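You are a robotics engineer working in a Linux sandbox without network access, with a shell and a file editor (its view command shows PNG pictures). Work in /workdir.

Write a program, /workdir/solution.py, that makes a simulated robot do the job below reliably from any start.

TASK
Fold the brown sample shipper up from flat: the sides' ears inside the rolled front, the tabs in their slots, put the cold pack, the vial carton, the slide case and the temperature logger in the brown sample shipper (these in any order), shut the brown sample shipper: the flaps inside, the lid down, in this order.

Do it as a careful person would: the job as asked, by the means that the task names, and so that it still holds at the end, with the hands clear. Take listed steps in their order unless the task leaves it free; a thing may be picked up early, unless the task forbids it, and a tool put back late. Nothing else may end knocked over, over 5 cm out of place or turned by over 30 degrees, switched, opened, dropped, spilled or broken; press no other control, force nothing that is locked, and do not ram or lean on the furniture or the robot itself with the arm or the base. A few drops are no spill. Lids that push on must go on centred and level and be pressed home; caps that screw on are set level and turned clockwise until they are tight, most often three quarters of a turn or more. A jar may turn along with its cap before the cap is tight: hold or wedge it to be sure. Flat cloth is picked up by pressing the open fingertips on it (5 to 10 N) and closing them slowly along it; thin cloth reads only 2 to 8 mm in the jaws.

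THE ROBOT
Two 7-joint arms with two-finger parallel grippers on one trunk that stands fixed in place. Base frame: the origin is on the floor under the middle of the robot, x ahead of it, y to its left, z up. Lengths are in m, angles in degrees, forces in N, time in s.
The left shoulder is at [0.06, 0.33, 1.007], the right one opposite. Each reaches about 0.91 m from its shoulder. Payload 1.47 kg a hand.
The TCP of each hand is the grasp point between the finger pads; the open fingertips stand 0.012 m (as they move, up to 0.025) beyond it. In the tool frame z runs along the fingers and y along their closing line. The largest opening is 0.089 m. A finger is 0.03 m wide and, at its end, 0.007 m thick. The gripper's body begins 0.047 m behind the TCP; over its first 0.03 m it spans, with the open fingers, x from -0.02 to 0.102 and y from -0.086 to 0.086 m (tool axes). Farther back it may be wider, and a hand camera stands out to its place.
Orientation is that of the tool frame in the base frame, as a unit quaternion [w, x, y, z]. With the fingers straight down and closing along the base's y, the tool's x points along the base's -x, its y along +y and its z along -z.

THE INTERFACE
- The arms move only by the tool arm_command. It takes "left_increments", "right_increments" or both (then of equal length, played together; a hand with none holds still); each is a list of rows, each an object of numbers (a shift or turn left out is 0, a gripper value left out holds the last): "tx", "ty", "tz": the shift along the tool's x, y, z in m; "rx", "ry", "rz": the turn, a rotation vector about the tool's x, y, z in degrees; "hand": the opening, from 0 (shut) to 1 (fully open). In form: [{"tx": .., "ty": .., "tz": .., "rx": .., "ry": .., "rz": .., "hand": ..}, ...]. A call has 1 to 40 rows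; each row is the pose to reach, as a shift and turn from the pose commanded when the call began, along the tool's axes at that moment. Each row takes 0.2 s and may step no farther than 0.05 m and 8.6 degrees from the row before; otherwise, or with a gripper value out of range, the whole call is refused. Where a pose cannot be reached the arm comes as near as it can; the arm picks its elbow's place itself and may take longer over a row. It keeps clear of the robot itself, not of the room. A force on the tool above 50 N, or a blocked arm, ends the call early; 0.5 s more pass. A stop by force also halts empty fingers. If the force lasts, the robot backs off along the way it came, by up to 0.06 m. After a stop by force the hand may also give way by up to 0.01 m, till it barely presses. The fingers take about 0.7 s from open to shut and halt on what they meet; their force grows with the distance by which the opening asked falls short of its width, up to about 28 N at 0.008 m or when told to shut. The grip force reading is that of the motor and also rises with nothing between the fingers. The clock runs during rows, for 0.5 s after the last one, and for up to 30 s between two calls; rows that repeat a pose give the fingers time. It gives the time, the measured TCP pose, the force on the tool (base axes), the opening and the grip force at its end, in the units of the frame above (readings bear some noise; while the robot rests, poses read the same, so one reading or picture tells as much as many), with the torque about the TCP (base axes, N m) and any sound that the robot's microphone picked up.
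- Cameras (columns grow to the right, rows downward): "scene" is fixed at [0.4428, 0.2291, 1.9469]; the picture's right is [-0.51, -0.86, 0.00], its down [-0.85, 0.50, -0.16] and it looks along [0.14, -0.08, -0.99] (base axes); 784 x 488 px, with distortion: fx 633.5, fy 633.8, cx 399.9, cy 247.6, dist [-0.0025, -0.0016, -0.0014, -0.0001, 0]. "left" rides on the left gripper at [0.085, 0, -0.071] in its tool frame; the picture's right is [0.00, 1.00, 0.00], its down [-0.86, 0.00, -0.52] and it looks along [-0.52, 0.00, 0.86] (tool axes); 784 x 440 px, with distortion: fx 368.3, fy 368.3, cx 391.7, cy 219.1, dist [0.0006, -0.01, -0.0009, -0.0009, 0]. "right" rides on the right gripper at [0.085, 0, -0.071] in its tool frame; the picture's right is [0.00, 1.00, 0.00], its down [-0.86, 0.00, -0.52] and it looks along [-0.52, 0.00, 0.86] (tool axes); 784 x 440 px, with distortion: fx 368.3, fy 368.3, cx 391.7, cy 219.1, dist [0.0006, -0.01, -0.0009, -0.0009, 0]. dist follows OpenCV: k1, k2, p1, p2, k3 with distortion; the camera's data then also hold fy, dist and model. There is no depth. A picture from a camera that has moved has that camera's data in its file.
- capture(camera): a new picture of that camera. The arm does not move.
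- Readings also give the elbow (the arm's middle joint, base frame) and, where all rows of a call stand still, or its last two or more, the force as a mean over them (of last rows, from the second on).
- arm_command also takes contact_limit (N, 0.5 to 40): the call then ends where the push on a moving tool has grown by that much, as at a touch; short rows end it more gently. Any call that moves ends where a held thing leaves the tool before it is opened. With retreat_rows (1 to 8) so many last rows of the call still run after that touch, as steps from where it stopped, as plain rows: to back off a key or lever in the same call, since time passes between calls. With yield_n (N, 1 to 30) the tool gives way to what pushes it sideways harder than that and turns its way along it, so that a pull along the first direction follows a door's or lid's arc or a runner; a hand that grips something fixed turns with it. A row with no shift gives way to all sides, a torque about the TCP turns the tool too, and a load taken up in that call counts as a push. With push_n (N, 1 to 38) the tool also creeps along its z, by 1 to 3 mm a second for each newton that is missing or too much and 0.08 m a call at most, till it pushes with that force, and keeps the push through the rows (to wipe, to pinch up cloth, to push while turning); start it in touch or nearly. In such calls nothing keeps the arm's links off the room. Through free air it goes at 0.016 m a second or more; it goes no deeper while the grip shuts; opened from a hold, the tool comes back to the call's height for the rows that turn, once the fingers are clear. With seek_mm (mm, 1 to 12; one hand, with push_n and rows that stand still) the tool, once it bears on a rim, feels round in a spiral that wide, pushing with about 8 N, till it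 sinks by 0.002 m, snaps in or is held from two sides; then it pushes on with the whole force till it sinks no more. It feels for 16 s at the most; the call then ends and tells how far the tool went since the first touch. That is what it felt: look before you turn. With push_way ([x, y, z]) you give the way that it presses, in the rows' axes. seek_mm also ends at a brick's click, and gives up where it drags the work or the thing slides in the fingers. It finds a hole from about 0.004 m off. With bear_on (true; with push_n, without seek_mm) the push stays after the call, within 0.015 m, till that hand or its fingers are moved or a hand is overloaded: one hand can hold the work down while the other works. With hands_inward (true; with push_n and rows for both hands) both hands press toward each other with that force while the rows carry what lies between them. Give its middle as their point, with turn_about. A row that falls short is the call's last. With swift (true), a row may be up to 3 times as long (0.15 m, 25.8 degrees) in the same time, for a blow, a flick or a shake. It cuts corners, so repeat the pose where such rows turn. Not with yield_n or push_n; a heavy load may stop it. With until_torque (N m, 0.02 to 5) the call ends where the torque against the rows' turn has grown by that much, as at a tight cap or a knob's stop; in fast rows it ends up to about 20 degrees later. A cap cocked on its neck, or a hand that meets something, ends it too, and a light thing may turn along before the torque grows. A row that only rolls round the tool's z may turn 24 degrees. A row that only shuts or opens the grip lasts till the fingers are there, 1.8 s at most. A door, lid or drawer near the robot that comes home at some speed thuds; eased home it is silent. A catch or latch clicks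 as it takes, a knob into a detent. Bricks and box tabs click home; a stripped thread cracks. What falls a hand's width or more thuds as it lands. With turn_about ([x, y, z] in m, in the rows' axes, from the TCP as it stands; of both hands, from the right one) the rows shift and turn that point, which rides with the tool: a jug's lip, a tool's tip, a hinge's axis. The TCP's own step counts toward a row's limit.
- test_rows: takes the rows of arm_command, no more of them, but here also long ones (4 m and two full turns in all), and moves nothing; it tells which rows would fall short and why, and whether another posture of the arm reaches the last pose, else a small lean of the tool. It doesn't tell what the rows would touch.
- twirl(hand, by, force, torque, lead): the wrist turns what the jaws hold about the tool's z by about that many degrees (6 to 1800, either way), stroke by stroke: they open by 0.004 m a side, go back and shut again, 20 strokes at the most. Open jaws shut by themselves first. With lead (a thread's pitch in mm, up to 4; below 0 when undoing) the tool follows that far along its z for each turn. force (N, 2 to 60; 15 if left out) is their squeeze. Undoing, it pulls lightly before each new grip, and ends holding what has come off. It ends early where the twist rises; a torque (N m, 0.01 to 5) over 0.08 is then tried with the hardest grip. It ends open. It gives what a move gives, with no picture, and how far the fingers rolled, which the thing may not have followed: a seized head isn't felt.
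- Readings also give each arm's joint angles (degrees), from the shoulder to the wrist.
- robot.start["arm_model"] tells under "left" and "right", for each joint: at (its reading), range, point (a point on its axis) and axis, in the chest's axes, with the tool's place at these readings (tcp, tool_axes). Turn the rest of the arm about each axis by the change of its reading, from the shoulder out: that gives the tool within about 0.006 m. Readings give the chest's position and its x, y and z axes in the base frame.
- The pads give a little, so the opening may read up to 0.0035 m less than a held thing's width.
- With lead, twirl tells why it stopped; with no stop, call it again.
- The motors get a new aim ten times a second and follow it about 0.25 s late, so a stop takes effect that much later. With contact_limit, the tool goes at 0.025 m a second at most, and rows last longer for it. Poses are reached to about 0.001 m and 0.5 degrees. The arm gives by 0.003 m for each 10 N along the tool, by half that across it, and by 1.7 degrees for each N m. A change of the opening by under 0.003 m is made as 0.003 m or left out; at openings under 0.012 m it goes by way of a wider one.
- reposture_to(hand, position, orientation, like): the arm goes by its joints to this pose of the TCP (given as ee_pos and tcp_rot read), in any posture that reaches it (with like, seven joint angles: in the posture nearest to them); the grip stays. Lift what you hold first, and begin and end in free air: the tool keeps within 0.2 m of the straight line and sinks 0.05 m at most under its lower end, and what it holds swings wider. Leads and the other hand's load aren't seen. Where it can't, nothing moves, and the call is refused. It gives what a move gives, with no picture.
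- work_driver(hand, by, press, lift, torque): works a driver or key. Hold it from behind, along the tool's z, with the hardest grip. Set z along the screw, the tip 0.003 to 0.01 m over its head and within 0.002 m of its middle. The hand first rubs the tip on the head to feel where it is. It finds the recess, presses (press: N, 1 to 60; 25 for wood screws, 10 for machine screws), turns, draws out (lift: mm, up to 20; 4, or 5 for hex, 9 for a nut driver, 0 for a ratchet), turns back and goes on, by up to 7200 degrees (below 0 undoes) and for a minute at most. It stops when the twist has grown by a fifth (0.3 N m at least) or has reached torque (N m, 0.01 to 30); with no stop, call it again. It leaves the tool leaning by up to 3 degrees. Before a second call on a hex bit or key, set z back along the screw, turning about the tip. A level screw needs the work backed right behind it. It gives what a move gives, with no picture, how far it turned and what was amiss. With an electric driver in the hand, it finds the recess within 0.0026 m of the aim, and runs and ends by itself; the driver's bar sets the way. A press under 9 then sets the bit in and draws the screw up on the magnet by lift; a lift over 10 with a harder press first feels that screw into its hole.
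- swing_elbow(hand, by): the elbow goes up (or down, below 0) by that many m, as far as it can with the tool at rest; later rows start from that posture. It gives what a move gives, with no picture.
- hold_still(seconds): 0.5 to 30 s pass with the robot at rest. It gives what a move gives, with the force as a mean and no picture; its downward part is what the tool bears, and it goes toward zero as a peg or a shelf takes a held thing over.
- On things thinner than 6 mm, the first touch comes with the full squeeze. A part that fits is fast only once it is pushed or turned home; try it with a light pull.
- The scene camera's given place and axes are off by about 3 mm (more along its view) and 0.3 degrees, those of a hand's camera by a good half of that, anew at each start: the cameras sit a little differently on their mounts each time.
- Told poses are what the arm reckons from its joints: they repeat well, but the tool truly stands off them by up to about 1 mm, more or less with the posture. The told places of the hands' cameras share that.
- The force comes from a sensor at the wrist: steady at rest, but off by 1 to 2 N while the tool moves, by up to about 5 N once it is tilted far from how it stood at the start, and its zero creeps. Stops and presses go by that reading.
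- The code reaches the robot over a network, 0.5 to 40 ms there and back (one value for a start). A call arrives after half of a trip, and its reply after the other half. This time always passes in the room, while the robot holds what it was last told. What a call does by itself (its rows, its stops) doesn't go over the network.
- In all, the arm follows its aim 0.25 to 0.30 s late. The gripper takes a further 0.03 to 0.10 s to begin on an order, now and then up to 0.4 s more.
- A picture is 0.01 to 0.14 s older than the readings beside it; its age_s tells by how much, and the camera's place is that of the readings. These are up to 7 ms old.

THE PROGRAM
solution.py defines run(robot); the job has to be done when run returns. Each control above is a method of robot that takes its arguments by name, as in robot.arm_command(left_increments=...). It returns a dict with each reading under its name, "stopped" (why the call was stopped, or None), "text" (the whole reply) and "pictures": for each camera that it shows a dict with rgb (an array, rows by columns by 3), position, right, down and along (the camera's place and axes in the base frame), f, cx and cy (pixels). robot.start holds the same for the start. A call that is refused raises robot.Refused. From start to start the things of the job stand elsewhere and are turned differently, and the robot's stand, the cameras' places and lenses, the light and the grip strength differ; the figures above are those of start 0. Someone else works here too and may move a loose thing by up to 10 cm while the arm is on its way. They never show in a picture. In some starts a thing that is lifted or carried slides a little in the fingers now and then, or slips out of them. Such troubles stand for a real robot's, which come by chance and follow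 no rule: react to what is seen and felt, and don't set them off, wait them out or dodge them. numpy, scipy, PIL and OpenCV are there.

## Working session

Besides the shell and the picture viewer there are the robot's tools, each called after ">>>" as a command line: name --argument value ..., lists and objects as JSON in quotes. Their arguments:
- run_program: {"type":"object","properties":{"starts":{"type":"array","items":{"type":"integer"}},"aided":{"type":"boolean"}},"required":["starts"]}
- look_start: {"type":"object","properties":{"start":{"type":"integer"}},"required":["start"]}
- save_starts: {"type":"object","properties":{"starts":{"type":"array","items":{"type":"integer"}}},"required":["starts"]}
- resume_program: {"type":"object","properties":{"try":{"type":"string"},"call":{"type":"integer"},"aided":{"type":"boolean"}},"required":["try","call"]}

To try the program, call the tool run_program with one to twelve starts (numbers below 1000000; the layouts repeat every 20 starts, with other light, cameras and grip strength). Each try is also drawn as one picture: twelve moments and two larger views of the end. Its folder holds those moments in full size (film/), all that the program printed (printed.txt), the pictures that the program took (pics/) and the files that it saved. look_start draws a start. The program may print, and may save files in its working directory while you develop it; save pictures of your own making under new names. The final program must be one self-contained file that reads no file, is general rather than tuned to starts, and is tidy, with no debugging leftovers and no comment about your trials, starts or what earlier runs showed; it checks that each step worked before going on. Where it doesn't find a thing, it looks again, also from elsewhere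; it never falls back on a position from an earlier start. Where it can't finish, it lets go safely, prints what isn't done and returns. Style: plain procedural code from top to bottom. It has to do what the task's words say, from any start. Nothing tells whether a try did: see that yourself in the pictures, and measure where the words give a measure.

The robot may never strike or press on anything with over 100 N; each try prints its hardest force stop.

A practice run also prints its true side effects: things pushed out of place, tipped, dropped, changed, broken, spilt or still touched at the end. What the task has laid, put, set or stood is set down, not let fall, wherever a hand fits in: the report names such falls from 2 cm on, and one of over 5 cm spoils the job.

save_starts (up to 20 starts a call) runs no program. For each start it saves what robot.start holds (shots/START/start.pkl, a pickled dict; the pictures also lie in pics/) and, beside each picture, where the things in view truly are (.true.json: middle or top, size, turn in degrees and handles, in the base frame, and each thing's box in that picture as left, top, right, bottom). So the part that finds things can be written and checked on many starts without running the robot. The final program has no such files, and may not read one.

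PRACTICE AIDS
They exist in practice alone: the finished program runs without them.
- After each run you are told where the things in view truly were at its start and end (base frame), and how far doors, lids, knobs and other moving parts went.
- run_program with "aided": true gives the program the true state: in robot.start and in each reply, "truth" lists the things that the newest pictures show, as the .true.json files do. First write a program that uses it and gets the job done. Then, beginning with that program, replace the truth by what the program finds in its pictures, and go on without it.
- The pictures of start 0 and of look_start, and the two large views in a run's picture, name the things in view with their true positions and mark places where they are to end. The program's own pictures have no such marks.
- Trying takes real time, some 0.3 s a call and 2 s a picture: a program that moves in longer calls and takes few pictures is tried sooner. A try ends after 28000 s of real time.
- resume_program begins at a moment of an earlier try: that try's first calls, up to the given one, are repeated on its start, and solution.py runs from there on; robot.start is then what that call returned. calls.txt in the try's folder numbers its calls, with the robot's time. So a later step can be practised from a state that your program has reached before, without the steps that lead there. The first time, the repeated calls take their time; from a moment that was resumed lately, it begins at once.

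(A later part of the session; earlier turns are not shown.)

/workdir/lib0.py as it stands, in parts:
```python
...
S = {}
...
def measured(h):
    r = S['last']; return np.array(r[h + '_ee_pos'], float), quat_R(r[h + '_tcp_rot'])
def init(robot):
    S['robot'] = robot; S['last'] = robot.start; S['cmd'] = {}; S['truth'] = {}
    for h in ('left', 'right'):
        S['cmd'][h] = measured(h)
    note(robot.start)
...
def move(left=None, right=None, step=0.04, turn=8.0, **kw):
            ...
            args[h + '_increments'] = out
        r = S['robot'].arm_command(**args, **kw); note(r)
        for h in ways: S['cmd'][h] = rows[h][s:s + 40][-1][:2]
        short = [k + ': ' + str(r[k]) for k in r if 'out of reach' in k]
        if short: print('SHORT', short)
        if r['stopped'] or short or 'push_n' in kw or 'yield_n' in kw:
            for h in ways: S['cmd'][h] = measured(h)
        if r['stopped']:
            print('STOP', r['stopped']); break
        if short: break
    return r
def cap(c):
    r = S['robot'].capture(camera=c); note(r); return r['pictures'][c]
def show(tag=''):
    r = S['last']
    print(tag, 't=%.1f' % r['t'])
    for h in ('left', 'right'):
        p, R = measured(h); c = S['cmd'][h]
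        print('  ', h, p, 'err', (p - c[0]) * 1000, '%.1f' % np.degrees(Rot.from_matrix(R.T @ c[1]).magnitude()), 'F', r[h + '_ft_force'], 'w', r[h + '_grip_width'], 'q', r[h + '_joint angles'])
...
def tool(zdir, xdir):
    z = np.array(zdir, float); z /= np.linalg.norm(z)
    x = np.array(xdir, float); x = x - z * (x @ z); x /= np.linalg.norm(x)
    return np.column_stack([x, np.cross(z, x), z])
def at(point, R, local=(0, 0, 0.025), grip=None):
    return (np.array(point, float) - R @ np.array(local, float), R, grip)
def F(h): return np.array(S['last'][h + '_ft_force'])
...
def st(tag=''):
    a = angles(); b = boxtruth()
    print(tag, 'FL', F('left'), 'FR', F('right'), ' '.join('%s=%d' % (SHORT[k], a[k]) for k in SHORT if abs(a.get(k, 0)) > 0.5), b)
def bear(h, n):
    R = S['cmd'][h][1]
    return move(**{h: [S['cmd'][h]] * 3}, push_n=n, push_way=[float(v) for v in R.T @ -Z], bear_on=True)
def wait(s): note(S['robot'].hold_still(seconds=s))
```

>>> run_program --starts '[19]' --aided true

```text
start 19: the program ran to its end; ended at 83 s after 41 calls; force stops 0; side effects: shipper is still touched; picture: runs/005_start19/film.png
truly, at the start (base frame, m): brown sample shipper middle [0.465, 0.198, 0.851], turned 0.0 degrees; cold pack middle [0.414, -0.04, 0.858], turned -74.0 degrees; brown sample shipper inside top [0.465, 0.2, 0.853], turned 0.0 degrees; vial carton middle [0.506, -0.083, 0.861], turned -88.0 degrees; slide case middle [0.571, -0.143, 0.858], turned -96.0 degrees; temperature logger middle [0.645, -0.132, 0.858], turned -81.0 degrees; brown sample shipper left side middle [0.366, 0.198, 0.851], turned to -0.0 degrees (shut 90.0, open 0.0); brown sample shipper inner wall middle [0.465, 0.033, 0.851], turned to 0.0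 degrees (shut 90.0, open 0.0); brown sample shipper left front ear middle [0.366, 0.081, 0.851], turned to -0.0 degrees (shut 90.0, open 0.0); brown sample shipper wall top middle [0.465, 0.058, 0.851], turned to 0.0 degrees (shut 90.0, open 0.0); brown sample shipper left back ear middle [0.366, 0.312, 0.851], turned to 0.0 degrees (shut 90.0, open 0.0); brown sample shipper front wall middle [0.465, 0.084, 0.851], turned to -0.0 degrees (shut 90.0, open 0.0); brown sample shipper back wall middle [0.465, 0.313, 0.851], turned to -0.0 degrees (shut 90.0, open 0.0); brown sample shipper right side middle [0.564, 0.198, 0.851], turned to 0.0 degrees (shut 90.0, open 0.0); brown sample shipper right front ear middle [0.564, 0.082, 0.851], turned to -0.0 degrees (shut 90.0, open 0.0); brown sample shipper left lid wing middle [0.375, 0.424, 0.851], turned to 0.0 degrees (shut 90.0, open 0.0)
truly, at the end (base frame, m): brown sample shipper middle [0.467, 0.2, 0.851], turned 0.0 degrees; cold pack middle [0.414, -0.04, 0.858], turned -74.0 degrees; brown sample shipper inside top [0.467, 0.202, 0.853], turned 0.0 degrees; vial carton middle [0.506, -0.083, 0.861], turned -88.0 degrees; slide case middle [0.571, -0.143, 0.858], turned -96.0 degrees; temperature logger middle [0.645, -0.132, 0.858], turned -81.0 degrees; brown sample shipper left side middle [0.367, 0.2, 0.852], turned to 1.3 degrees (shut 90.0, open 0.0); brown sample shipper front wall middle [0.467, 0.086, 0.851], turned to 0.0 degrees (shut 90.0, open 0.0); brown sample shipper right side middle [0.566, 0.201, 0.851], turned to 0.0 degrees (shut 90.0, open 0.0); brown sample shipper wall top middle [0.467, 0.06, 0.852], turned to -0.0 degrees (shut 90.0, open 0.0); brown sample shipper left back ear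 middle [0.367, 0.314, 0.852], turned to 0.0 degrees (shut 90.0, open 0.0); brown sample shipper right front ear middle [0.566, 0.084, 0.852], turned to 0.0 degrees (shut 90.0, open 0.0); brown sample shipper inner wall middle [0.467, 0.035, 0.852], turned to -0.0 degrees (shut 90.0, open 0.0); brown sample shipper left front ear middle [0.368, 0.083, 0.852], turned to -0.0 degrees (shut 90.0, open 0.0); brown sample shipper back wall middle [0.466, 0.315, 0.851], turned to 0.0 degrees (shut 90.0, open 0.0); brown sample shipper right back ear middle [0.565, 0.314, 0.852], turned to 0.0 degrees (shut 90.0, open 0.0)
truly, parts that move: brown sample shipper left side turns from 90 (shut) to 0 (open) degrees: -0 at the start, -0 to 1.4 on the way, 1.3 at the end; brown sample shipper inner wall turns from 90 (shut) to 0 (open) degrees: 0 at the start, 0 to 0 on the way, -0 at the end; brown sample shipper left front ear turns from 90 (shut) to 0 (open) degrees: -0 at the start, -0 to -0 on the way, -0 at the end; brown sample shipper wall top turns from 90 (shut) to 0 (open) degrees: 0 at the start, 0 to 0 on the way, -0 at the end; brown sample shipper left back ear turns from 90 (shut) to 0 (open) degrees: 0 at the start, 0 to 0 on the way, 0 at the end; brown sample shipper front wall turns from 90 (shut) to 0 (open) degrees: -0 at the start, -0 to -0 on the way, 0 at the end; brown sample shipper back wall turns from 90 (shut) to 0 (open) degrees: -0 at the start, -0 to -0 on the way, 0 at the end; brown sample shipper right side turns from 90 (shut) to 0 (open) degrees: 0 at the start, 0 to 0 on the way, 0 at the end
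STOP stopped in row 1 (right hand): the force on the tool changed by as much as was asked; the commanded pose now lies on the row's line, as far along as the tool got
hold t=17.2
   left [0.335  0.3055 1.0735] err [ 0.      0.3163 -0.4457] 0.3 F [-0.8, 0.3, 0.7] w 0.0 q [-4.0, -39.5, -3.7, 134.7, 14.3, 86.8, 82.0]
   right [0.4862 0.1538 0.8742] err [0. 0. 0.] 0.0 F [-2.7, -3.9, 11.9] w 0.0 q [49.2, 27.1, -6.4, 105.2, 58.7, 34.1, -2.5]
chest axes: [[1.0, 0.0, 0.0003], [0.0, 1.0, 0.0002], [-0.0003, -0.0002, 1.0]]
 FL [-0.5 -0.4  0.2] FR [-3.3 -3.8 14.4]  ([0.466, 0.2, 0.851], 0.0, 0)
-136 FL [-0.6 -0.3  0.7] FR [-3.2 -3.7 14.4]  ([0.466, 0.2, 0.851], 0.0, 0)
-135 FL [-0.3 -0.4  0.4] FR [-2.8 -3.1 14.1]  ([0.466, 0.2, 0.851], 0.0, 0)
-134 FL [-0.6 -0.4  0.7] FR [-3.2 -3.8 14.4]  ([0.466, 0.2, 0.851], 0.0, 0)
-133 FL [-1.2 -0.3  0.6] FR [-3.  -3.5 14.3]  ([0.466, 0.2, 0.851], 0.0, 0)
5 FL [-0.4 -0.2  0.7] FR [-3.1 -3.5 14.3] LS=1 ([0.466, 0.2, 0.851], 0.0, 0)
10 FL [-0.6 -0.1  0.5] FR [-2.8 -3.2 14.1] LS=1 ([0.466, 0.2, 0.851], 0.0, 0)
20 FL [-0.8 -0.4  1. ] FR [-2.8 -3.3 14.3] LS=1 ([0.466, 0.2, 0.851], 0.0, 0)
30 FL [-0.2 -0.2  0.5] FR [-2.8 -3.3 14.1] LS=1 ([0.466, 0.2, 0.851], 0.0, 0)
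45 FL [-0.4 -0.6  0.6] FR [-2.9 -3.3 14.2] LS=1 ([0.466, 0.2, 0.851], 0.0, 0)
(-110, 20) FL [-0.1 -0.3  0.6] FR [-2.6 -3.2 14.1] LS=1 ([0.466, 0.2, 0.851], 0.0, 0)
(-145, 20) FL [0.  0.1 0.4] FR [-2.4 -3.  14. ] LS=1 ([0.466, 0.2, 0.851], 0.0, 0)
(-93, 25) FL [-0.2 -0.4  0.4] FR [-2.4 -2.7 13.8] LS=1 ([0.466, 0.2, 0.851], 0.0, 0)
(-145, 20) FL [-0.2 -0.3  0.4] FR [-2.4 -3.6 15.3] LS=1 ([0.466, 0.2, 0.851], 0.0, 0)
(-80, 25) FL [-0.7 -0.4  0.6] FR [-2.1 -3.5 15.1] LS=1 ([0.466, 0.2, 0.851], 0.0, 0)
(-145, 20) FL [-0.7  0.1  0.7] FR [-2.  -3.3 15. ] LS=1 ([0.466, 0.2, 0.851], 0.0, 0)
(-65, 20) FL [-0.3 -0.3  0.6] FR [-1.8 -3.1 14.9] LS=1 ([0.466, 0.2, 0.851], 0.0, 0)
(-145, 20) FL [-0.5 -0.2  0.7] FR [-1.7 -2.9 14.8] LS=1 ([0.466, 0.2, 0.851], 0.0, 0)
(-55, 12) FL [-0.7 -0.1  0.6] FR [-1.6 -2.8 14.9] LS=1 ([0.466, 0.2, 0.851], 0.0, 0)
(-145, 20) FL [-0.2 -0.5  0.6] FR [-1.5 -2.6 14.8] LS=1 ([0.467, 0.2, 0.851], 0.0, 0)
 FL [-0.2 -0.3  0.4] FR [-1.  -2.2 14.5] LS=1 ([0.467, 0.2, 0.851], 0.0, 0)
```

```bash
cd /workdir; cat > e2.py <<'E'
def run(robot):
    init(robot)
    c = np.array(S['truth']['brown sample shipper']['centre']); c[2] = 0.85
    B = lambda u, v, w: c + np.array([u, v, w]) / 1000
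    Rr = tool([0, 0.6, -0.8], [1, 0, 0])
    Rl = tool([0, -0.3, -1], [0, 1, 0])
    move(left=at(B(-130, 100, 200), Rl, grip=0))
    move(right=at(B(20, -30, 150), Rr, grip=0))
    move(right=at(B(20, -30, 15), Rr, grip=0))
    r = move(right=at(B(20, -30, -5), Rr, grip=0), contact_limit=4)
    r = bear('right', 15); show('hold')
    move(left=at(B(-145, 30, 30), Rl, grip=0))
    move(left=at(B(-135, 30, -5), Rl, grip=0)); st()
    for u in (-128, -127, -126, -125):
        move(left=at(B(u, 30, -5), Rl, grip=0), step=0.002); st(u)
    for a in (5, 10, 20, 30, 45):
        u = -76.5 - 7 - 41.5 * np.cos(np.radians(a)); w = 44.5 * np.sin(np.radians(a)) - 5 - a / 8
        move(left=at(B(u, 30, w), Rl, grip=0), step=0.004); st(a)
    cap('left'); cap('scene')
    for u, w in ((-105, 20), (-135, 20), (-85, 20), (-135, 20), (-75, 20), (-135, 20), (-60, 20), (-135, 20), (-50,12), (-135, 20)):
        move(left=at(B(u, 30, w), Rl, grip=0), step=0.01); wait(1)
        st((u, w))
    wait(20); st()
    cap('left'); cap('scene')
E
cat lib0.py e2.py > solution.py
```

```text
(no output)
```

>>> run_program --starts '[19]' --aided true

```text
start 19: the program ran to its end; ended at 81 s after 41 calls; force stops 0; side effects: shipper is still touched; picture: runs/006_start19/film.png
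truly, at the start (base frame, m): brown sample shipper middle [0.465, 0.198, 0.851], turned 0.0 degrees; cold pack middle [0.414, -0.04, 0.858], turned -74.0 degrees; brown sample shipper inside top [0.465, 0.2, 0.853], turned 0.0 degrees; vial carton middle [0.506, -0.083, 0.861], turned -88.0 degrees; slide case middle [0.571, -0.143, 0.858], turned -96.0 degrees; temperature logger middle [0.645, -0.132, 0.858], turned -81.0 degrees; brown sample shipper left side middle [0.366, 0.198, 0.851], turned to -0.0 degrees (shut 90.0, open 0.0); brown sample shipper inner wall middle [0.465, 0.033, 0.851], turned to 0.0 degrees (shut 90.0, open 0.0); brown sample shipper left front ear middle [0.366, 0.081, 0.851], turned to -0.0 degrees (shut 90.0, open 0.0); brown sample shipper wall top middle [0.465, 0.058, 0.851], turned to 0.0 degrees (shut 90.0, open 0.0); brown sample shipper left back ear middle [0.366, 0.312, 0.851], turned to 0.0 degrees (shut 90.0, open 0.0); brown sample shipper front wall middle [0.465, 0.084, 0.851], turned to -0.0 degrees (shut 90.0, open 0.0); brown sample shipper back wall middle [0.465, 0.313, 0.851], turned to -0.0 degrees (shut 90.0, open 0.0); brown sample shipper right side middle [0.564, 0.198, 0.851], turned to 0.0 degrees (shut 90.0, open 0.0); brown sample shipper right front ear middle [0.564, 0.082, 0.851], turned to -0.0 degrees (shut 90.0, open 0.0); brown sample shipper left lid wing middle [0.375, 0.424, 0.851], turned to 0.0 degrees (shut 90.0, open 0.0)
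truly, at the end (base frame, m): brown sample shipper middle [0.47, 0.2, 0.851], turned -1.0 degrees; cold pack middle [0.414, -0.04, 0.858], turned -74.0 degrees; brown sample shipper inside top [0.47, 0.201, 0.853], turned -1.0 degrees; vial carton middle [0.506, -0.083, 0.861], turned -88.0 degrees; slide case middle [0.571, -0.143, 0.858], turned -96.0 degrees; temperature logger middle [0.645, -0.132, 0.858], turned -81.0 degrees; brown sample shipper left side middle [0.371, 0.201, 0.851], turned to 0.0 degrees (shut 90.0, open 0.0); brown sample shipper front wall middle [0.469, 0.085, 0.851], turned to 0.0 degrees (shut 90.0, open 0.0); brown sample shipper right side middle [0.57, 0.198, 0.852], turned to 0.0 degrees (shut 90.0, open 0.0); brown sample shipper wall top middle [0.469, 0.06, 0.852], turned to -0.0 degrees (shut 90.0, open 0.0); brown sample shipper left back ear middle [0.373, 0.315, 0.852], turned to 0.0 degrees (shut 90.0, open 0.0); brown sample shipper right front ear middle [0.568, 0.082, 0.852], turned to 0.0 degrees (shut 90.0, open 0.0); brown sample shipper inner wall middle [0.468, 0.034, 0.852], turned to -0.0 degrees (shut 90.0, open 0.0); brown sample shipper left front ear middle [0.37, 0.084, 0.852], turned to 0.0 degrees (shut 90.0, open 0.0); brown sample shipper back wall middle [0.472, 0.314, 0.851], turned to 0.0 degrees (shut 90.0, open 0.0); brown sample shipper right back ear middle [0.571, 0.312, 0.852], turned to 0.0 degrees (shut 90.0, open 0.0)
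truly, parts that move: brown sample shipper left side turns from 90 (shut) to 0 (open) degrees: -0 at the start, -0 to 5.2 on the way, 0 at the end; brown sample shipper inner wall turns from 90 (shut) to 0 (open) degrees: 0 at the start, 0 to 0 on the way, -0 at the end; brown sample shipper left front ear turns from 90 (shut) to 0 (open) degrees: -0 at the start, -0 to -0 on the way, 0 at the end; brown sample shipper wall top turns from 90 (shut) to 0 (open) degrees: 0 at the start, 0 to 0 on the way, -0 at the end; brown sample shipper left back ear turns from 90 (shut) to 0 (open) degrees: 0 at the start, 0 to 0 on the way, 0 at the end; brown sample shipper front wall turns from 90 (shut) to 0 (open) degrees: -0 at the start, -0 to -0 on the way, 0 at the end; brown sample shipper back wall turns from 90 (shut) to 0 (open) degrees: -0 at the start, -0 to -0 on the way, 0 at the end; brown sample shipper right side turns from 90 (shut) to 0 (open) degrees: 0 at the start, 0 to 0 on the way, 0 at the end
STOP stopped in row 1 (right hand): the force on the tool changed by as much as was asked; the commanded pose now lies on the row's line, as far along as the tool got
hold t=16.7
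   left [0.3349 0.3055 1.0742] err [-0.1     0.3163  0.2543] 0.2 F [-0.6, -0.5, 0.7] w 0.0 q [-4.1, -39.4, -3.6, 134.4, 14.3, 87.1, 82.1]
   right [0.4865 0.154  0.8741] err [0. 0. 0.] 0.0 F [-2.5, -2.8, 13.0] w 0.0 q [49.5, 27.1, -6.7, 105.3, 59.3, 33.9, -2.8]
 FL [-0.9 -0.5  0.4] FR [-3.1 -3.2 14.3]  ([0.466, 0.199, 0.851], 0.0, 0)
-128 FL [-5.7  0.5  1.9] FR [-0.5 -2.5 14.1]  ([0.468, 0.2, 0.851], 0.0, 0)
-127 FL [-7.   0.9  3.3] FR [ 0.1 -2.2 13.5]  ([0.469, 0.2, 0.851], 0.0, 0)
-126 FL [-8.7  1.3  4.5] FR [ 1.6 -2.  14.5]  ([0.47, 0.2, 0.851], 0.0, 0)
-125 FL [-9.8  3.2  5. ] FR [ 2.3 -1.9 14.3]  ([0.47, 0.199, 0.851], 0.0, 0)
5 FL [-7.6  2.9  0.2] FR [ 2.1 -1.9 14.4] LS=0 ([0.47, 0.199, 0.851], 0.0, 0)
10 FL [-6.3  2.3 -1.2] FR [ 2.4 -1.8 14.2] LS=5 ([0.47, 0.199, 0.851], -1.0, 0)
20 FL [-0.5 -0.3  1. ] FR [ 2.7 -1.1 14. ]  ([0.471, 0.2, 0.851], -1.0, 0)
30 FL [-0.4 -0.2  0.6] FR [ 2.5 -1.6 14.3]  ([0.471, 0.2, 0.851], -1.0, 0)
45 FL [-0.2 -0.6  0.6] FR [ 2.6 -1.4 14.2]  ([0.471, 0.2, 0.851], -1.0, 0)
(-105, 20) FL [-0.3 -0.4  0.5] FR [ 2.7 -1.6 14.2]  ([0.471, 0.2, 0.851], -1.0, 0)
(-135, 20) FL [-0.5 -0.4  0.7] FR [ 2.7 -1.7 14.3]  ([0.471, 0.2, 0.851], -1.0, 0)
(-85, 20) FL [ 0.  -0.5  0.7] FR [ 2.5 -1.4 14.3]  ([0.471, 0.2, 0.851], -1.0, 0)
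(-135, 20) FL [-0.4 -0.3  0.7] FR [ 2.6 -1.6 14.2]  ([0.471, 0.2, 0.851], -1.0, 0)
(-75, 20) FL [-0.5 -0.2  0.8] FR [ 2.4 -1.6 14.3]  ([0.471, 0.2, 0.851], -1.0, 0)
(-135, 20) FL [-0.4 -0.6  0.8] FR [ 2.4 -1.7 14.4]  ([0.471, 0.2, 0.851], -1.0, 0)
(-60, 20) FL [-0.4 -0.3  0.5] FR [ 2.4 -1.6 14.3]  ([0.471, 0.2, 0.851], -1.0, 0)
(-135, 20) FL [-0.3 -0.2  0.7] FR [ 2.4 -1.6 14.4]  ([0.471, 0.2, 0.851], -1.0, 0)
(-50, 12) FL [-0.4 -0.4  0.6] FR [ 2.1 -1.5 14.5]  ([0.47, 0.2, 0.851], -1.0, 0)
(-135, 20) FL [ 0.  -0.4  0.6] FR [ 2.3 -1.6 14.3]  ([0.47, 0.2, 0.851], -1.0, 0)
 FL [-0.3 -0.4  0.7] FR [ 2.1 -1.5 14.4]  ([0.47, 0.2, 0.851], -1.0, 0)
```

```bash
cd /workdir; cat > e3.py <<'E'
def run(robot):
    init(robot)
    P = np.array([0.45, -0.24, 0.85])
    move(right=at(P + [0, 0, 0.15], tool([0,0,-1],[0,1,0]), grip=0))
    for g, ax, angs in ((0, 'x', (0, 5, 10, 20, 30, 45, 55, -20)), (0, 'y', (5, 10, 20, 30, 45)), (1, 'x', (0, 10, 20, 30)), (0.5, 'x', (0, 20)), (0.25, 'x', (0, 20))):
        for a in angs:
            s, c = np.sin(np.radians(a)), np.cos(np.radians(a))
            R = tool([0, s, -c], [1, 0, 0]) if ax == 'x' else tool([0, s, -c], [0, 1, 0])
            h = abs(s) * (0.015 if ax == 'y' else 0.007 + 0.0444 * g) + 0.008
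            move(right=at(P + [0, 0, h + 0.02], R, grip=g))
            move(right=[at(P + [0, 0, h], R, grip=g)]*2)
            f0 = F('right')
            r = move(right=at(P + [0, 0, h - 0.035], R, grip=g), contact_limit=2)
            p, _ = measured('right'); move(right=(p - [0, 0, 0.0007], R)); p1, R1 = measured('right'); f1 = F('right') - f0
            move(right=(p - [0, 0, 0.002], R)); p2, _ = measured('right'); f2 = F('right') - f0
            z0 = p1[2] - f1[2] * (p2[2] - p1[2]) / (f2[2] - f1[2])
            print('PROBE', g, ax, a, S['last']['right_grip_width'], 'zdown in tool', R1.T @ -Z, 'h %.2f %.2f %.2f' % ((p1[2] - .85) * 1000, (p2[2] - .85) * 1000, (z0 - .85) * 1000), f1, f2)
            move(right=at(P + [0, 0, h + 0.02], R, grip=g))
    move(right=at(P + [0, 0, 0.15], tool([0,0,-1],[1,0,0]), grip=0))
    c = np.array(S['truth']['brown sample shipper']['centre']); c[2] = 0.85
    B = lambda u, v, w: c + np.array([u, v, w]) / 1000
    Rr = tool([0, 0.6, -0.8], [1, 0, 0])
    Rl = tool([0.5, -0.2, -1], [0, 1, 0])
    move(left=at(B(-130, 100, 200), Rl, grip=0))
    move(right=at(B(20, -30, 150), Rr, grip=0))
    move(right=at(B(20, -30, 15), Rr, grip=0))
    r = move(right=at(B(20, -30, -5), Rr, grip=0), contact_limit=4)
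    r = bear('right', 15); show('hold')
    move(left=at(B(-145, 30, 30), Rl, grip=0))
    move(left=at(B(-135, 30, -25), Rl, grip=0)); st()
    for u, w in ((-118, -25), (-115, -15), (-112, -5), (-110, 0), (-110, 5), (-105, 8), (-100, 8), (-120, 5), (-90, 10), (-120, 5), (-80, 12), (-120, 5), (-70, 15), (-120, 5), (-60, 15), (-120, 5), (-45, 12), (-120, 5)):
        move(left=at(B(u, 30, w), Rl, grip=0), step=0.01); wait(1)
        st((u, w))
    wait(20); st()
    cap('left'); cap('scene')
E
sed -i "s/print('STOP', r\['stopped'\]); break/if 'contact_limit' not in kw: print('STOP', r['stopped'])\n            break/" lib0.py
cat lib0.py e3.py > solution.py
```

```text
(no output)
```

>>> run_program --starts '[19]' --aided true

```text
start 19: the program ran to its end; ended at 224 s after 174 calls; force stops 0; side effects: shipper is still touched; picture: runs/007_start19/film.png
truly, at the start (base frame, m): brown sample shipper middle [0.465, 0.198, 0.851], turned 0.0 degrees; cold pack middle [0.414, -0.04, 0.858], turned -74.0 degrees; brown sample shipper inside top [0.465, 0.2, 0.853], turned 0.0 degrees; vial carton middle [0.506, -0.083, 0.861], turned -88.0 degrees; slide case middle [0.571, -0.143, 0.858], turned -96.0 degrees; temperature logger middle [0.645, -0.132, 0.858], turned -81.0 degrees; brown sample shipper left side middle [0.366, 0.198, 0.851], turned to -0.0 degrees (shut 90.0, open 0.0); brown sample shipper inner wall middle [0.465, 0.033, 0.851], turned to 0.0 degrees (shut 90.0, open 0.0); brown sample shipper left front ear middle [0.366, 0.081, 0.851], turned to -0.0 degrees (shut 90.0, open 0.0); brown sample shipper wall top middle [0.465, 0.058, 0.851], turned to 0.0 degrees (shut 90.0, open 0.0); brown sample shipper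 left back ear middle [0.366, 0.312, 0.851], turned to 0.0 degrees (shut 90.0, open 0.0); brown sample shipper front wall middle [0.465, 0.084, 0.851], turned to -0.0 degrees (shut 90.0, open 0.0); brown sample shipper back wall middle [0.465, 0.313, 0.851], turned to -0.0 degrees (shut 90.0, open 0.0); brown sample shipper right side middle [0.564, 0.198, 0.851], turned to 0.0 degrees (shut 90.0, open 0.0); brown sample shipper right front ear middle [0.564, 0.082, 0.851], turned to -0.0 degrees (shut 90.0, open 0.0); brown sample shipper left lid wing middle [0.375, 0.424, 0.851], turned to 0.0 degrees (shut 90.0, open 0.0)
truly, at the end (base frame, m): brown sample shipper middle [0.529, 0.187, 0.851], turned -16.0 degrees; brown sample shipper inside top [0.53, 0.189, 0.853], turned -16.0 degrees; vial carton middle [0.506, -0.083, 0.861], turned -88.0 degrees; slide case middle [0.571, -0.143, 0.858], turned -96.0 degrees; temperature logger middle [0.645, -0.132, 0.858], turned -81.0 degrees; brown sample shipper front wall middle [0.499, 0.077, 0.852], turned to 0.2 degrees (shut 90.0, open 0.0); brown sample shipper left side middle [0.435, 0.213, 0.858], turned to 17.2 degrees (shut 90.0, open 0.0); brown sample shipper wall top middle [0.492, 0.052, 0.852], turned to -0.0 degrees (shut 90.0, open 0.0); brown sample shipper left front ear middle [0.404, 0.101, 0.858], turned to 0.0 degrees (shut 90.0, open 0.0); brown sample shipper inner wall middle [0.485, 0.027, 0.852], turned to -0.0 degrees (shut 90.0, open 0.0); brown sample shipper right side middle [0.625, 0.161, 0.852], turned to 0.8 degrees (shut 90.0, open 0.0); brown sample shipper right front ear middle [0.594, 0.048, 0.852], turned to 0.0 degrees (shut 90.0, open 0.0); brown sample shipper left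 back ear middle [0.465, 0.323, 0.858], turned to 0.1 degrees (shut 90.0, open 0.0); brown sample shipper back wall middle [0.56, 0.297, 0.851], turned to 0.0 degrees (shut 90.0, open 0.0); used pipette tip middle [0.667, 0.093, 0.853], turned -160.0 degrees; brown sample shipper right back ear middle [0.655, 0.27, 0.852], turned to 0.1 degrees (shut 90.0, open 0.0)
truly, parts that move: brown sample shipper left side turns from 90 (shut) to 0 (open) degrees: -0 at the start, -0 to 45 on the way, 17.2 at the end; brown sample shipper inner wall turns from 90 (shut) to 0 (open) degrees: 0 at the start, 0 to 0 on the way, -0 at the end; brown sample shipper left front ear turns from 90 (shut) to 0 (open) degrees: -0 at the start, -0 to -0 on the way, 0 at the end; brown sample shipper wall top turns from 90 (shut) to 0 (open) degrees: 0 at the start, 0 to 0 on the way, -0 at the end; brown sample shipper left back ear turns from 90 (shut) to 0 (open) degrees: 0 at the start, 0 to 0.1 on the way, 0.1 at the end; brown sample shipper front wall turns from 90 (shut) to 0 (open) degrees: -0 at the start, -0 to 0.3 on the way, 0.2 at the end; brown sample shipper back wall turns from 90 (shut) to 0 (open) degrees: -0 at the start, -0 to 0.3 on the way, 0 at the end; brown sample shipper right side turns from 90 (shut) to 0 (open) degrees: 0 at the start, 0 to 0.9 on the way, 0.8 at the end
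3.5] [-1.3 -1.2  4.3]
PROBE 0.25 x 0 0.0221 zdown in tool [ 0.    -0.002  1.   ] h 25.50 25.50 25.50 [-0.6  0.   2.2] [-1.8 -0.4  4.4]
PROBE 0.25 x 20 0.0221 zdown in tool [0.0004 0.3466 0.938 ] h 29.30 28.90 29.82 [0.2 0.8 2.6] [-1.2 -0.4  4.6]
hold t=147.0
   left [0.3241 0.3028 1.0726] err [0.1056 0.3977 0.5887] 0.1 F [0.1, 0.9, 0.7] w 0.0 q [-10.5, -67.8, 3.7, 155.1, 18.6, 68.6, 76.0]
   right [0.4866 0.154  0.8739] err [0. 0. 0.] 0.0 F [-3.9, -3.3, 13.6] w 0.0 q [26.5, 28.0, 19.9, 107.3, 44.0, 25.8, 5.4]
SHORT ['left hand out of reach, approached as far as the arm can: row 2 (row 2: joint 4 at its end (1 is at the shoulder); short by 0.01 m and 0.0 degrees)']
 FL [-0.2  1.4  0.8] FR [-1.4 -1.5 13.4]  ([0.467, 0.2, 0.851], 0.0, 0)
(-118, -25) FL [-4.2  1.5  0.4] FR [-0.8 -1.1 14.8]  ([0.469, 0.201, 0.851], -1.0, 0)
(-115, -15) FL [-4.9  3.4 -2.9] FR [ 1.5 -0.9 14.1] LS=10 ([0.471, 0.2, 0.851], -1.0, 0)
(-112, -5) FL [-4.3  3.2 -3.4] FR [ 1.9 -1.3 14.5] LS=20 RS=0 ([0.472, 0.2, 0.852], -1.0, 1)
(-110, 0) FL [-3.7  2.4 -3.9] FR [ 2.4 -0.5 14.1] LS=27 RS=0 ([0.472, 0.2, 0.852], -1.0, 1)
(-110, 5) FL [-3.3  1.7 -3.5] FR [ 2.4 -0.5 14.3] LS=31 RS=0 ([0.472, 0.2, 0.852], -1.0, 1)
(-105, 8) FL [-6.   3.4 -1. ] FR [ 2.9 -0.9 14.6] LS=40 RS=0 ([0.472, 0.2, 0.851], -1.0, 0)
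(-100, 8) FL [-7.1  2.4  0.6] FR [ 4.1 -0.5 14.1] LS=45 RS=0 ([0.474, 0.2, 0.851], -1.0, 0)
(-120, 5) FL [0.  1.1 0.1] FR [ 3.8 -0.6 14.3] LS=21 RS=0 ([0.474, 0.2, 0.851], -1.0, 0)
(-90, 10) FL [-10.1   5.6   4.2] FR [ 5.8 -3.2 14.3] LS=22 RS=0 ([0.491, 0.196, 0.851], -5.0, 0)
(-120, 5) FL [0.1 0.5 0.6] FR [ 4.5 -3.2 14.6] LS=20 RS=0 ([0.491, 0.197, 0.851], -5.0, 0)
(-80, 12) FL [-11.8   6.3   4.5] FR [ 5.9 -4.4 14.7] LS=20 RS=0 ([0.5, 0.195, 0.851], -6.0, 0)
(-120, 5) FL [0.2 1.1 0.5] FR [ 4.  -3.9 15.2] LS=19 RS=0 ([0.499, 0.196, 0.851], -6.0, 0)
(-70, 15) FL [-9.1  3.8  3.4] FR [ 6.8 -2.4 14.1] LS=20 RS=0 ([0.509, 0.194, 0.851], -9.0, 0)
(-120, 5) FL [0.1 1.  0.7] FR [ 5.2 -2.8 14.6] LS=20 RS=0 ([0.508, 0.195, 0.851], -9.0, 0)
(-60, 15) FL [-12.1   6.4   5. ] FR [ 6.6 -3.5 14. ] LS=22 RS=0 ([0.517, 0.191, 0.851], -11.0, 0)
(-120, 5) FL [-0.1  0.9  0.3] FR [ 4.7 -3.3 14.7] LS=20 RS=0 ([0.516, 0.192, 0.851], -11.0, 0)
(-45, 12) FL [-11.8   6.4   5.7] FR [ 6.7 -3.7 14.2] LS=20 RS=0 ([0.532, 0.185, 0.851], -16.0, 0)
(-120, 5) FL [-0.5  1.2  0.4] FR [ 4.2 -3.5 15.1] LS=17 RS=0 ([0.53, 0.187, 0.851], -16.0, 0)
 FL [-0.5  1.3  0.6] FR [ 3.6 -2.9 15.3] LS=17 RS=0 ([0.529, 0.187, 0.851], -16.0, 0)
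```

```bash
cd /workdir; grep -a -E "PROBE|SHORT|STOP" runs/007_start19/printed.txt | cut -c1-200
```

```text
PROBE 0 x 0 0.0 zdown in tool [0. 0. 1.] h 24.50 24.50 24.50 [-0.5  0.1  2.4] [-1.8 -0.3  4.8]
PROBE 0 x 5 0.0 zdown in tool [-0.0042  0.0899  0.9959] h 24.80 24.70 24.86 [ 1.7 -0.1  1.8] [ 0.  -0.5  4.9]
PROBE 0 x 10 0.0 zdown in tool [-0.0005  0.1812  0.9834] h 24.70 24.60 24.82 [-0.6  0.7  2.7] [-2.   0.   4.9]
PROBE 0 x 20 0.0 zdown in tool [0.0059 0.3408 0.9401] h 24.40 24.30 24.50 [-0.8  0.4  2.4] [-2.1  0.   4.7]
PROBE 0 x 30 0.0 zdown in tool [-0.0005  0.5019  0.8649] h 23.40 23.40 23.40 [-0.7 -0.2  2.6] [-2.  -0.2  5. ]
PROBE 0 x 45 0.0 zdown in tool [0.0008 0.7075 0.7068] h 20.90 20.90 20.90 [-0.3  0.   2.5] [-1.5 -0.1  4.9]
PROBE 0 x 55 0.0 zdown in tool [-0.0027  0.8184  0.5747] h 20.40 20.40 20.40 [-0.7 -0.5  2.7] [-1.9 -0.7  5.4]
PROBE 0 x -20 0.0 zdown in tool [-0.0043 -0.3408  0.9401] h 24.60 24.50 24.71 [-0.6 -0.6  2.5] [-1.4 -1.   4.7]
PROBE 0 y 5 0.0 zdown in tool [-0.0933  0.0028  0.9956] h 25.80 25.70 25.96 [-1.   0.1  2.9] [-1.9 -0.3  4.7]
PROBE 0 y 10 0.0 zdown in tool [-0.1803  0.      0.9836] h 26.80 26.70 27.10 [-0.9  0.8  3. ] [0.3 0.4 4. ]
PROBE 0 y 20 0.0 zdown in tool [-0.3441 -0.0042  0.9389] h 28.10 28.10 28.10 [-0.2  0.1  2.2] [-1.5  0.   4.8]
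PROBE 0 y 30 0.0 zdown in tool [-0.5038 -0.0017  0.8638] h 28.90 28.80 28.97 [ 1.3 -0.4  2.2] [-0.7 -0.4  5.2]
PROBE 0 y 45 0.0 zdown in tool [-0.7081  0.      0.7061] h 27.80 27.80 27.80 [-0.1  0.4  2.7] [-1.2  0.3  5.3]
PROBE 1 x 0 0.0888 zdown in tool [-0.002 -0.002  1.   ] h 12.40 12.40 12.40 [-0.6 -0.1  2.1] [-1.6 -0.5  4.6]
PROBE 1 x 10 0.0893 zdown in tool [-0.002   0.1714  0.9852] h 20.80 20.20 21.86 [-0.2  0.2  2.3] [-0.9 -0.7  3.6]
PROBE 1 x 20 0.0893 zdown in tool [-0.0023  0.3426  0.9395] h 28.50 27.60 29.40 [-0.3 -0.2  1.6] [-1.3 -0.9  3.2]
PROBE 1 x 30 0.0893 zdown in tool [0.     0.5019 0.8649] h 35.60 34.40 38.69 [0.2 0.1 1.8] [-0.4 -1.4  2.5]
PROBE 0.5 x 0 0.044 zdown in tool [-0.006  0.     1.   ] h 23.90 23.80 23.96 [ 0.4 -0.1  1.8] [-0.9 -0.3  4.6]
PROBE 0.5 x 20 0.044 zdown in tool [-0.0016  0.3389  0.9408] h 31.70 31.00 34.76 [-1.4 -1.   3.5] [-1.3 -1.2  4.3]
PROBE 0.25 x 0 0.0221 zdown in tool [ 0.    -0.002  1.   ] h 25.50 25.50 25.50 [-0.6  0.   2.2] [-1.8 -0.4  4.4]
PROBE 0.25 x 20 0.0221 zdown in tool [0.0004 0.3466 0.938 ] h 29.30 28.90 29.82 [0.2 0.8 2.6] [-1.2 -0.4  4.6]
SHORT ['left hand out of reach, approached as far as the arm can: row 2 (row 2: joint 4 at its end (1 is at the shoulder); short by 0.01 m and 0.0 degrees)']
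```

```bash
cd /workdir; cat > e4.py <<'E'
def run(robot):
    init(robot)
    c = np.array(S['truth']['brown sample shipper']['centre']); c[2] = 0.85
    B = lambda u, v, w: c + np.array([u, v, w]) / 1000
    Rr = tool([0, 0.5, -0.866], [0, -1, 0])
    Rl = tool([0, -0.2, -1], [1, 0, 0])
    move(left=at(B(130, 100, 200), Rl, grip=0))
    tipr = (-0.015, 0, 0.0239)
    move(right=at(B(0, -45, 150), Rr, tipr, grip=0.5))
    move(right=at(B(0, -45, 12), Rr, tipr))
    r = move(right=at(B(0, -45, -5), Rr, tipr), contact_limit=4); show('touch')
    r = bear('right', 25); show('hold'); st()
    c = np.array(S['truth']['brown sample shipper']['centre']); c[2] = 0.85
    tip = (-0.015, 0, 0.0244)
    move(left=at(B(130, 50, 30), Rl, tip))
    move(left=at(B(126, 50, 1.5), Rl, tip)); st()
    for u in (122, 121, 120, 119):
        move(left=at(B(u, 50, 1.5), Rl, tip), step=0.002); st(u)
    def arc(a):
        s, co = np.sin(np.radians(a)), np.cos(np.radians(a))
        if a <= 90:
            return 76.5 + (44.5 - 2 * max(0, 1 - a / 60)) * co + 1.5 * s, 1.5 + 44.5 * s - 1.5 * co + 1.5 - min(8, a / 5)
        return 76.5 + 39.5 * co + 1.5 * s, 1.5 + 39.5 * s - 1.5 * co
    def go(a0, a1):
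        move(left=[at(B(arc(a)[0], 50, arc(a)[1]), Rl, tip) for a in np.linspace(a0, a1, int(abs(a1 - a0) / 4) + 2)[1:]])
    last = 0
    for a in (4, 8, 12, 20, 30, 45, 60, 40, 75, 90, 80, 70, 60, 50, 100, 110, 120, 100, 90, 80, 70, 135, 150, 130, 120, 110, 100, 90, 70):
        go(last, a); last = a; st(a)
    wait(10); st(); wait(20); st()
    cap('left'); cap('scene')
E
cat lib0.py e4.py > solution.py
```

```text
(no output)
```

>>> run_program --starts '[19]' --aided true

```text
start 19: the program ran to its end; ended at 96 s after 44 calls; force stops 0; side effects: shipper is still touched; picture: runs/008_start19/film.png
truly, at the start (base frame, m): brown sample shipper middle [0.465, 0.198, 0.851], turned 0.0 degrees; cold pack middle [0.414, -0.04, 0.858], turned -74.0 degrees; brown sample shipper inside top [0.465, 0.2, 0.853], turned 0.0 degrees; vial carton middle [0.506, -0.083, 0.861], turned -88.0 degrees; slide case middle [0.571, -0.143, 0.858], turned -96.0 degrees; temperature logger middle [0.645, -0.132, 0.858], turned -81.0 degrees; brown sample shipper left side middle [0.366, 0.198, 0.851], turned to -0.0 degrees (shut 90.0, open 0.0); brown sample shipper inner wall middle [0.465, 0.033, 0.851], turned to 0.0 degrees (shut 90.0, open 0.0); brown sample shipper left front ear middle [0.366, 0.081, 0.851], turned to -0.0 degrees (shut 90.0, open 0.0); brown sample shipper wall top middle [0.465, 0.058, 0.851], turned to 0.0 degrees (shut 90.0, open 0.0); brown sample shipper left back ear middle [0.366, 0.312, 0.851], turned to 0.0 degrees (shut 90.0, open 0.0); brown sample shipper front wall middle [0.465, 0.084, 0.851], turned to -0.0 degrees (shut 90.0, open 0.0); brown sample shipper back wall middle [0.465, 0.313, 0.851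], turned to -0.0 degrees (shut 90.0, open 0.0); brown sample shipper right side middle [0.564, 0.198, 0.851], turned to 0.0 degrees (shut 90.0, open 0.0); brown sample shipper right front ear middle [0.564, 0.082, 0.851], turned to -0.0 degrees (shut 90.0, open 0.0); brown sample shipper left lid wing middle [0.375, 0.424, 0.851], turned to 0.0 degrees (shut 90.0, open 0.0)
truly, at the end (base frame, m): brown sample shipper middle [0.467, 0.201, 0.851], turned 0.0 degrees; cold pack middle [0.414, -0.04, 0.858], turned -74.0 degrees; brown sample shipper inside top [0.467, 0.203, 0.853], turned 0.0 degrees; vial carton middle [0.506, -0.083, 0.861], turned -88.0 degrees; slide case middle [0.571, -0.143, 0.858], turned -96.0 degrees; temperature logger middle [0.645, -0.132, 0.858], turned -81.0 degrees; brown sample shipper front wall middle [0.468, 0.087, 0.852], turned to 0.1 degrees (shut 90.0, open 0.0); brown sample shipper wall top middle [0.468, 0.061, 0.852], turned to -0.0 degrees (shut 90.0, open 0.0); brown sample shipper right side middle [0.566, 0.202, 0.852], turned to 0.5 degrees (shut 90.0, open 0.0); brown sample shipper right back ear middle [0.565, 0.315, 0.852], turned to 0.0 degrees (shut 90.0, open 0.0); brown sample shipper inner wall middle [0.468, 0.035, 0.852], turned to -0.0 degrees (shut 90.0, open 0.0); brown sample shipper right front ear middle [0.567, 0.085, 0.852], turned to 0.0 degrees (shut 90.0, open 0.0); brown sample shipper left front ear middle [0.369, 0.084, 0.852], turned to 0.0 degrees (shut 90.0, open 0.0); brown sample shipper left side middle [0.368, 0.2, 0.852], turned to 0.0 degrees (shut 90.0, open 0.0); brown sample shipper back wall middle [0.466, 0.315, 0.851], turned to 0.0 degrees (shut 90.0, open 0.0); brown sample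 shipper right lid wing middle [0.555, 0.428, 0.852], turned to 0.0 degrees (shut 90.0, open 0.0)
truly, parts that move: brown sample shipper left side turns from 90 (shut) to 0 (open) degrees: -0 at the start, -0 to -0 on the way, 0 at the end; brown sample shipper inner wall turns from 90 (shut) to 0 (open) degrees: 0 at the start, 0 to 0 on the way, -0 at the end; brown sample shipper left front ear turns from 90 (shut) to 0 (open) degrees: -0 at the start, -0 to -0 on the way, 0 at the end; brown sample shipper wall top turns from 90 (shut) to 0 (open) degrees: 0 at the start, 0 to 0 on the way, -0 at the end; brown sample shipper left back ear turns from 90 (shut) to 0 (open) degrees: 0 at the start, 0 to 0 on the way, 0 at the end; brown sample shipper front wall turns from 90 (shut) to 0 (open) degrees: -0 at the start, -0 to 0.1 on the way, 0.1 at the end; brown sample shipper back wall turns from 90 (shut) to 0 (open) degrees: -0 at the start, -0 to -0 on the way, 0 at the end; brown sample shipper right side turns from 90 (shut) to 0 (open) degrees: 0 at the start, 0 to 5.2 on the way, 0.5 at the end
, 0.199, 0.851], 0.0, 0)
120 FL [ 1.9 -0.7  0.6] FR [-5.  -5.8 24.5]  ([0.466, 0.199, 0.851], 0.0, 0)
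119 FL [4.7 0.  0.1] FR [-4.9 -5.3 24.3]  ([0.465, 0.199, 0.851], 0.0, 0)
4 FL [ 3.6 -0.1 -0.4] FR [-4.9 -5.3 24.4] RS=2 ([0.465, 0.199, 0.851], 0.0, 0)
8 FL [ 3.5  0.6 -0.8] FR [-4.9 -5.2 24.4] RS=4 ([0.465, 0.2, 0.851], 0.0, 0)
12 FL [ 3.2  0.2 -0.9] FR [-5.1 -5.2 24.3] RS=5 ([0.465, 0.2, 0.851], 0.0, 0)
20 FL [-0.4 -0.6  0.6] FR [-4.9 -5.1 24.2]  ([0.465, 0.2, 0.851], 0.0, 0)
30 FL [-0.5 -0.4  0.4] FR [-4.6 -4.6 23.8]  ([0.465, 0.2, 0.851], 0.0, 0)
45 FL [-0.6 -0.3  0.1] FR [-5.3 -5.1 24.6]  ([0.465, 0.2, 0.851], 0.0, 0)
60 FL [-0.6 -0.6  0. ] FR [-4.6 -4.8 23.9]  ([0.465, 0.2, 0.851], 0.0, 0)
40 FL [-0.4 -0.1  0.8] FR [-4.3 -5.  23.9]  ([0.465, 0.2, 0.851], 0.0, 0)
75 FL [ 0.3 -0.6  0.6] FR [-3.8 -4.3 23.4]  ([0.465, 0.2, 0.851], 0.0, 0)
90 FL [-0.5 -0.6  0.6] FR [-3.7 -4.3 23.5]  ([0.466, 0.2, 0.851], 0.0, 0)
80 FL [ 0.1 -0.1  0.6] FR [-3.7 -4.3 23.5]  ([0.466, 0.2, 0.851], 0.0, 0)
70 FL [ 0.  -0.5  0.3] FR [-4.7 -4.8 24.9]  ([0.466, 0.2, 0.851], 0.0, 0)
60 FL [-0.6 -0.3  0.3] FR [-4.6 -5.  25.1]  ([0.466, 0.2, 0.851], 0.0, 0)
50 FL [-0.3 -0.4  0.7] FR [-4.4 -4.8 24.9]  ([0.466, 0.2, 0.851], 0.0, 0)
100 FL [-0.2 -0.4  0.6] FR [-4.  -4.5 24.7]  ([0.466, 0.2, 0.851], 0.0, 0)
110 FL [-0.4 -0.1  0.6] FR [-4.2 -4.6 24.8]  ([0.466, 0.2, 0.851], 0.0, 0)
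120 FL [-0.1 -0.1  0.5] FR [-4.  -4.5 24.7]  ([0.466, 0.2, 0.851], 0.0, 0)
100 FL [-0.8 -0.4  0.4] FR [-3.9 -4.4 24.7]  ([0.466, 0.2, 0.851], 0.0, 0)
90 FL [-0.6 -0.2  0.5] FR [-3.9 -4.3 24.6]  ([0.466, 0.2, 0.851], 0.0, 0)
80 FL [-0.5 -0.2  0.7] FR [-3.7 -4.1 24.5]  ([0.466, 0.2, 0.851], 0.0, 0)
70 FL [-0.5 -0.4  0.6] FR [-3.8 -4.1 24.6]  ([0.466, 0.2, 0.851], 0.0, 0)
135 FL [-0.3 -0.2  0.2] FR [-3.5 -3.9 24.5]  ([0.466, 0.2, 0.851], 0.0, 0)
150 FL [-0.3 -0.5  0.5] FR [-3.5 -3.9 24.5]  ([0.466, 0.2, 0.851], 0.0, 0)
130 FL [-0.4 -0.3  0.4] FR [-3.5 -3.8 24.4]  ([0.466, 0.2, 0.851], 0.0, 0)
120 FL [-0.6 -0.7  0.5] FR [-3.5 -3.8 24.4]  ([0.466, 0.2, 0.851], 0.0, 0)
110 FL [-0.3 -0.5  0.2] FR [-3.2 -3.6 24.1]  ([0.466, 0.201, 0.851], 0.0, 0)
100 FL [-0.5 -0.2  0.4] FR [-3.5 -3.5 24.4]  ([0.466, 0.201, 0.851], 0.0, 0)
90 FL [-0.4 -0.4  0.7] FR [-3.5 -3.5 24.3]  ([0.466, 0.201, 0.851], 0.0, 0)
70 FL [-0.4 -0.3  0.7] FR [-3.3 -3.6 24.3]  ([0.466, 0.201, 0.851], 0.0, 0)
 FL [-0.3 -0.2  0.7] FR [-3.  -3.2 24. ]  ([0.467, 0.201, 0.851], 0.0, 0)
 FL [-0.4 -0.2  0.5] FR [-2.7 -2.6 23.7]  ([0.467, 0.201, 0.851], 0.0, 0)
```

```bash
cd /workdir; head -24 runs/008_start19/printed.txt | cut -c1-200
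```

```text
touch t=15.0
   left [0.5949 0.3029 1.074 ] err [-0.1    -0.0029 -0.5145] 0.1 F [-0.5, -0.1, 0.6] w 0.0 q [39.9, 16.7, -50.7, 85.1, 24.0, 86.5, -11.8]
   right [0.4662 0.1285 0.8809] err [0. 0. 0.] 0.0 F [0.4, -0.6, 2.7] w 0.044 q [47.3, 21.6, -3.5, 110.6, 43.8, 33.4, 99.8]
hold t=16.2
   left [0.5945 0.3027 1.0744] err [-0.5    -0.2029 -0.1145] 0.1 F [-0.8, -0.3, 0.4] w 0.0 q [39.9, 16.7, -50.7, 85.1, 24.0, 86.5, -11.8]
   right [0.467  0.1289 0.8801] err [0. 0. 0.] 0.0 F [-4.6, -5.8, 22.0] w 0.0464 q [46.8, 21.9, -3.1, 110.4, 44.5, 33.4, 99.0]
 FL [-0.8 -0.3  0.4] FR [-4.6 -5.8 22. ]  ([0.466, 0.199, 0.851], 0.0, 0)
 FL [-0.5 -0.3  0.5] FR [-5.  -5.6 24.7]  ([0.466, 0.199, 0.851], 0.0, 0)
122 FL [-0.3 -0.7  0.5] FR [-5.  -5.8 24.8]  ([0.466, 0.199, 0.851], 0.0, 0)
121 FL [ 1.1 -0.7  0.4] FR [-5.  -5.8 24.8]  ([0.466, 0.199, 0.851], 0.0, 0)
120 FL [ 1.9 -0.7  0.6] FR [-5.  -5.8 24.5]  ([0.466, 0.199, 0.851], 0.0, 0)
119 FL [4.7 0.  0.1] FR [-4.9 -5.3 24.3]  ([0.465, 0.199, 0.851], 0.0, 0)
4 FL [ 3.6 -0.1 -0.4] FR [-4.9 -5.3 24.4] RS=2 ([0.465, 0.199, 0.851], 0.0, 0)
8 FL [ 3.5  0.6 -0.8] FR [-4.9 -5.2 24.4] RS=4 ([0.465, 0.2, 0.851], 0.0, 0)
12 FL [ 3.2  0.2 -0.9] FR [-5.1 -5.2 24.3] RS=5 ([0.465, 0.2, 0.851], 0.0, 0)
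20 FL [-0.4 -0.6  0.6] FR [-4.9 -5.1 24.2]  ([0.465, 0.2, 0.851], 0.0, 0)
30 FL [-0.5 -0.4  0.4] FR [-4.6 -4.6 23.8]  ([0.465, 0.2, 0.851], 0.0, 0)
45 FL [-0.6 -0.3  0.1] FR [-5.3 -5.1 24.6]  ([0.465, 0.2, 0.851], 0.0, 0)
60 FL [-0.6 -0.6  0. ] FR [-4.6 -4.8 23.9]  ([0.465, 0.2, 0.851], 0.0, 0)
40 FL [-0.4 -0.1  0.8] FR [-4.3 -5.  23.9]  ([0.465, 0.2, 0.851], 0.0, 0)
75 FL [ 0.3 -0.6  0.6] FR [-3.8 -4.3 23.4]  ([0.465, 0.2, 0.851], 0.0, 0)
90 FL [-0.5 -0.6  0.6] FR [-3.7 -4.3 23.5]  ([0.466, 0.2, 0.851], 0.0, 0)
80 FL [ 0.1 -0.1  0.6] FR [-3.7 -4.3 23.5]  ([0.466, 0.2, 0.851], 0.0, 0)
70 FL [ 0.  -0.5  0.3] FR [-4.7 -4.8 24.9]  ([0.466, 0.2, 0.851], 0.0, 0)
```

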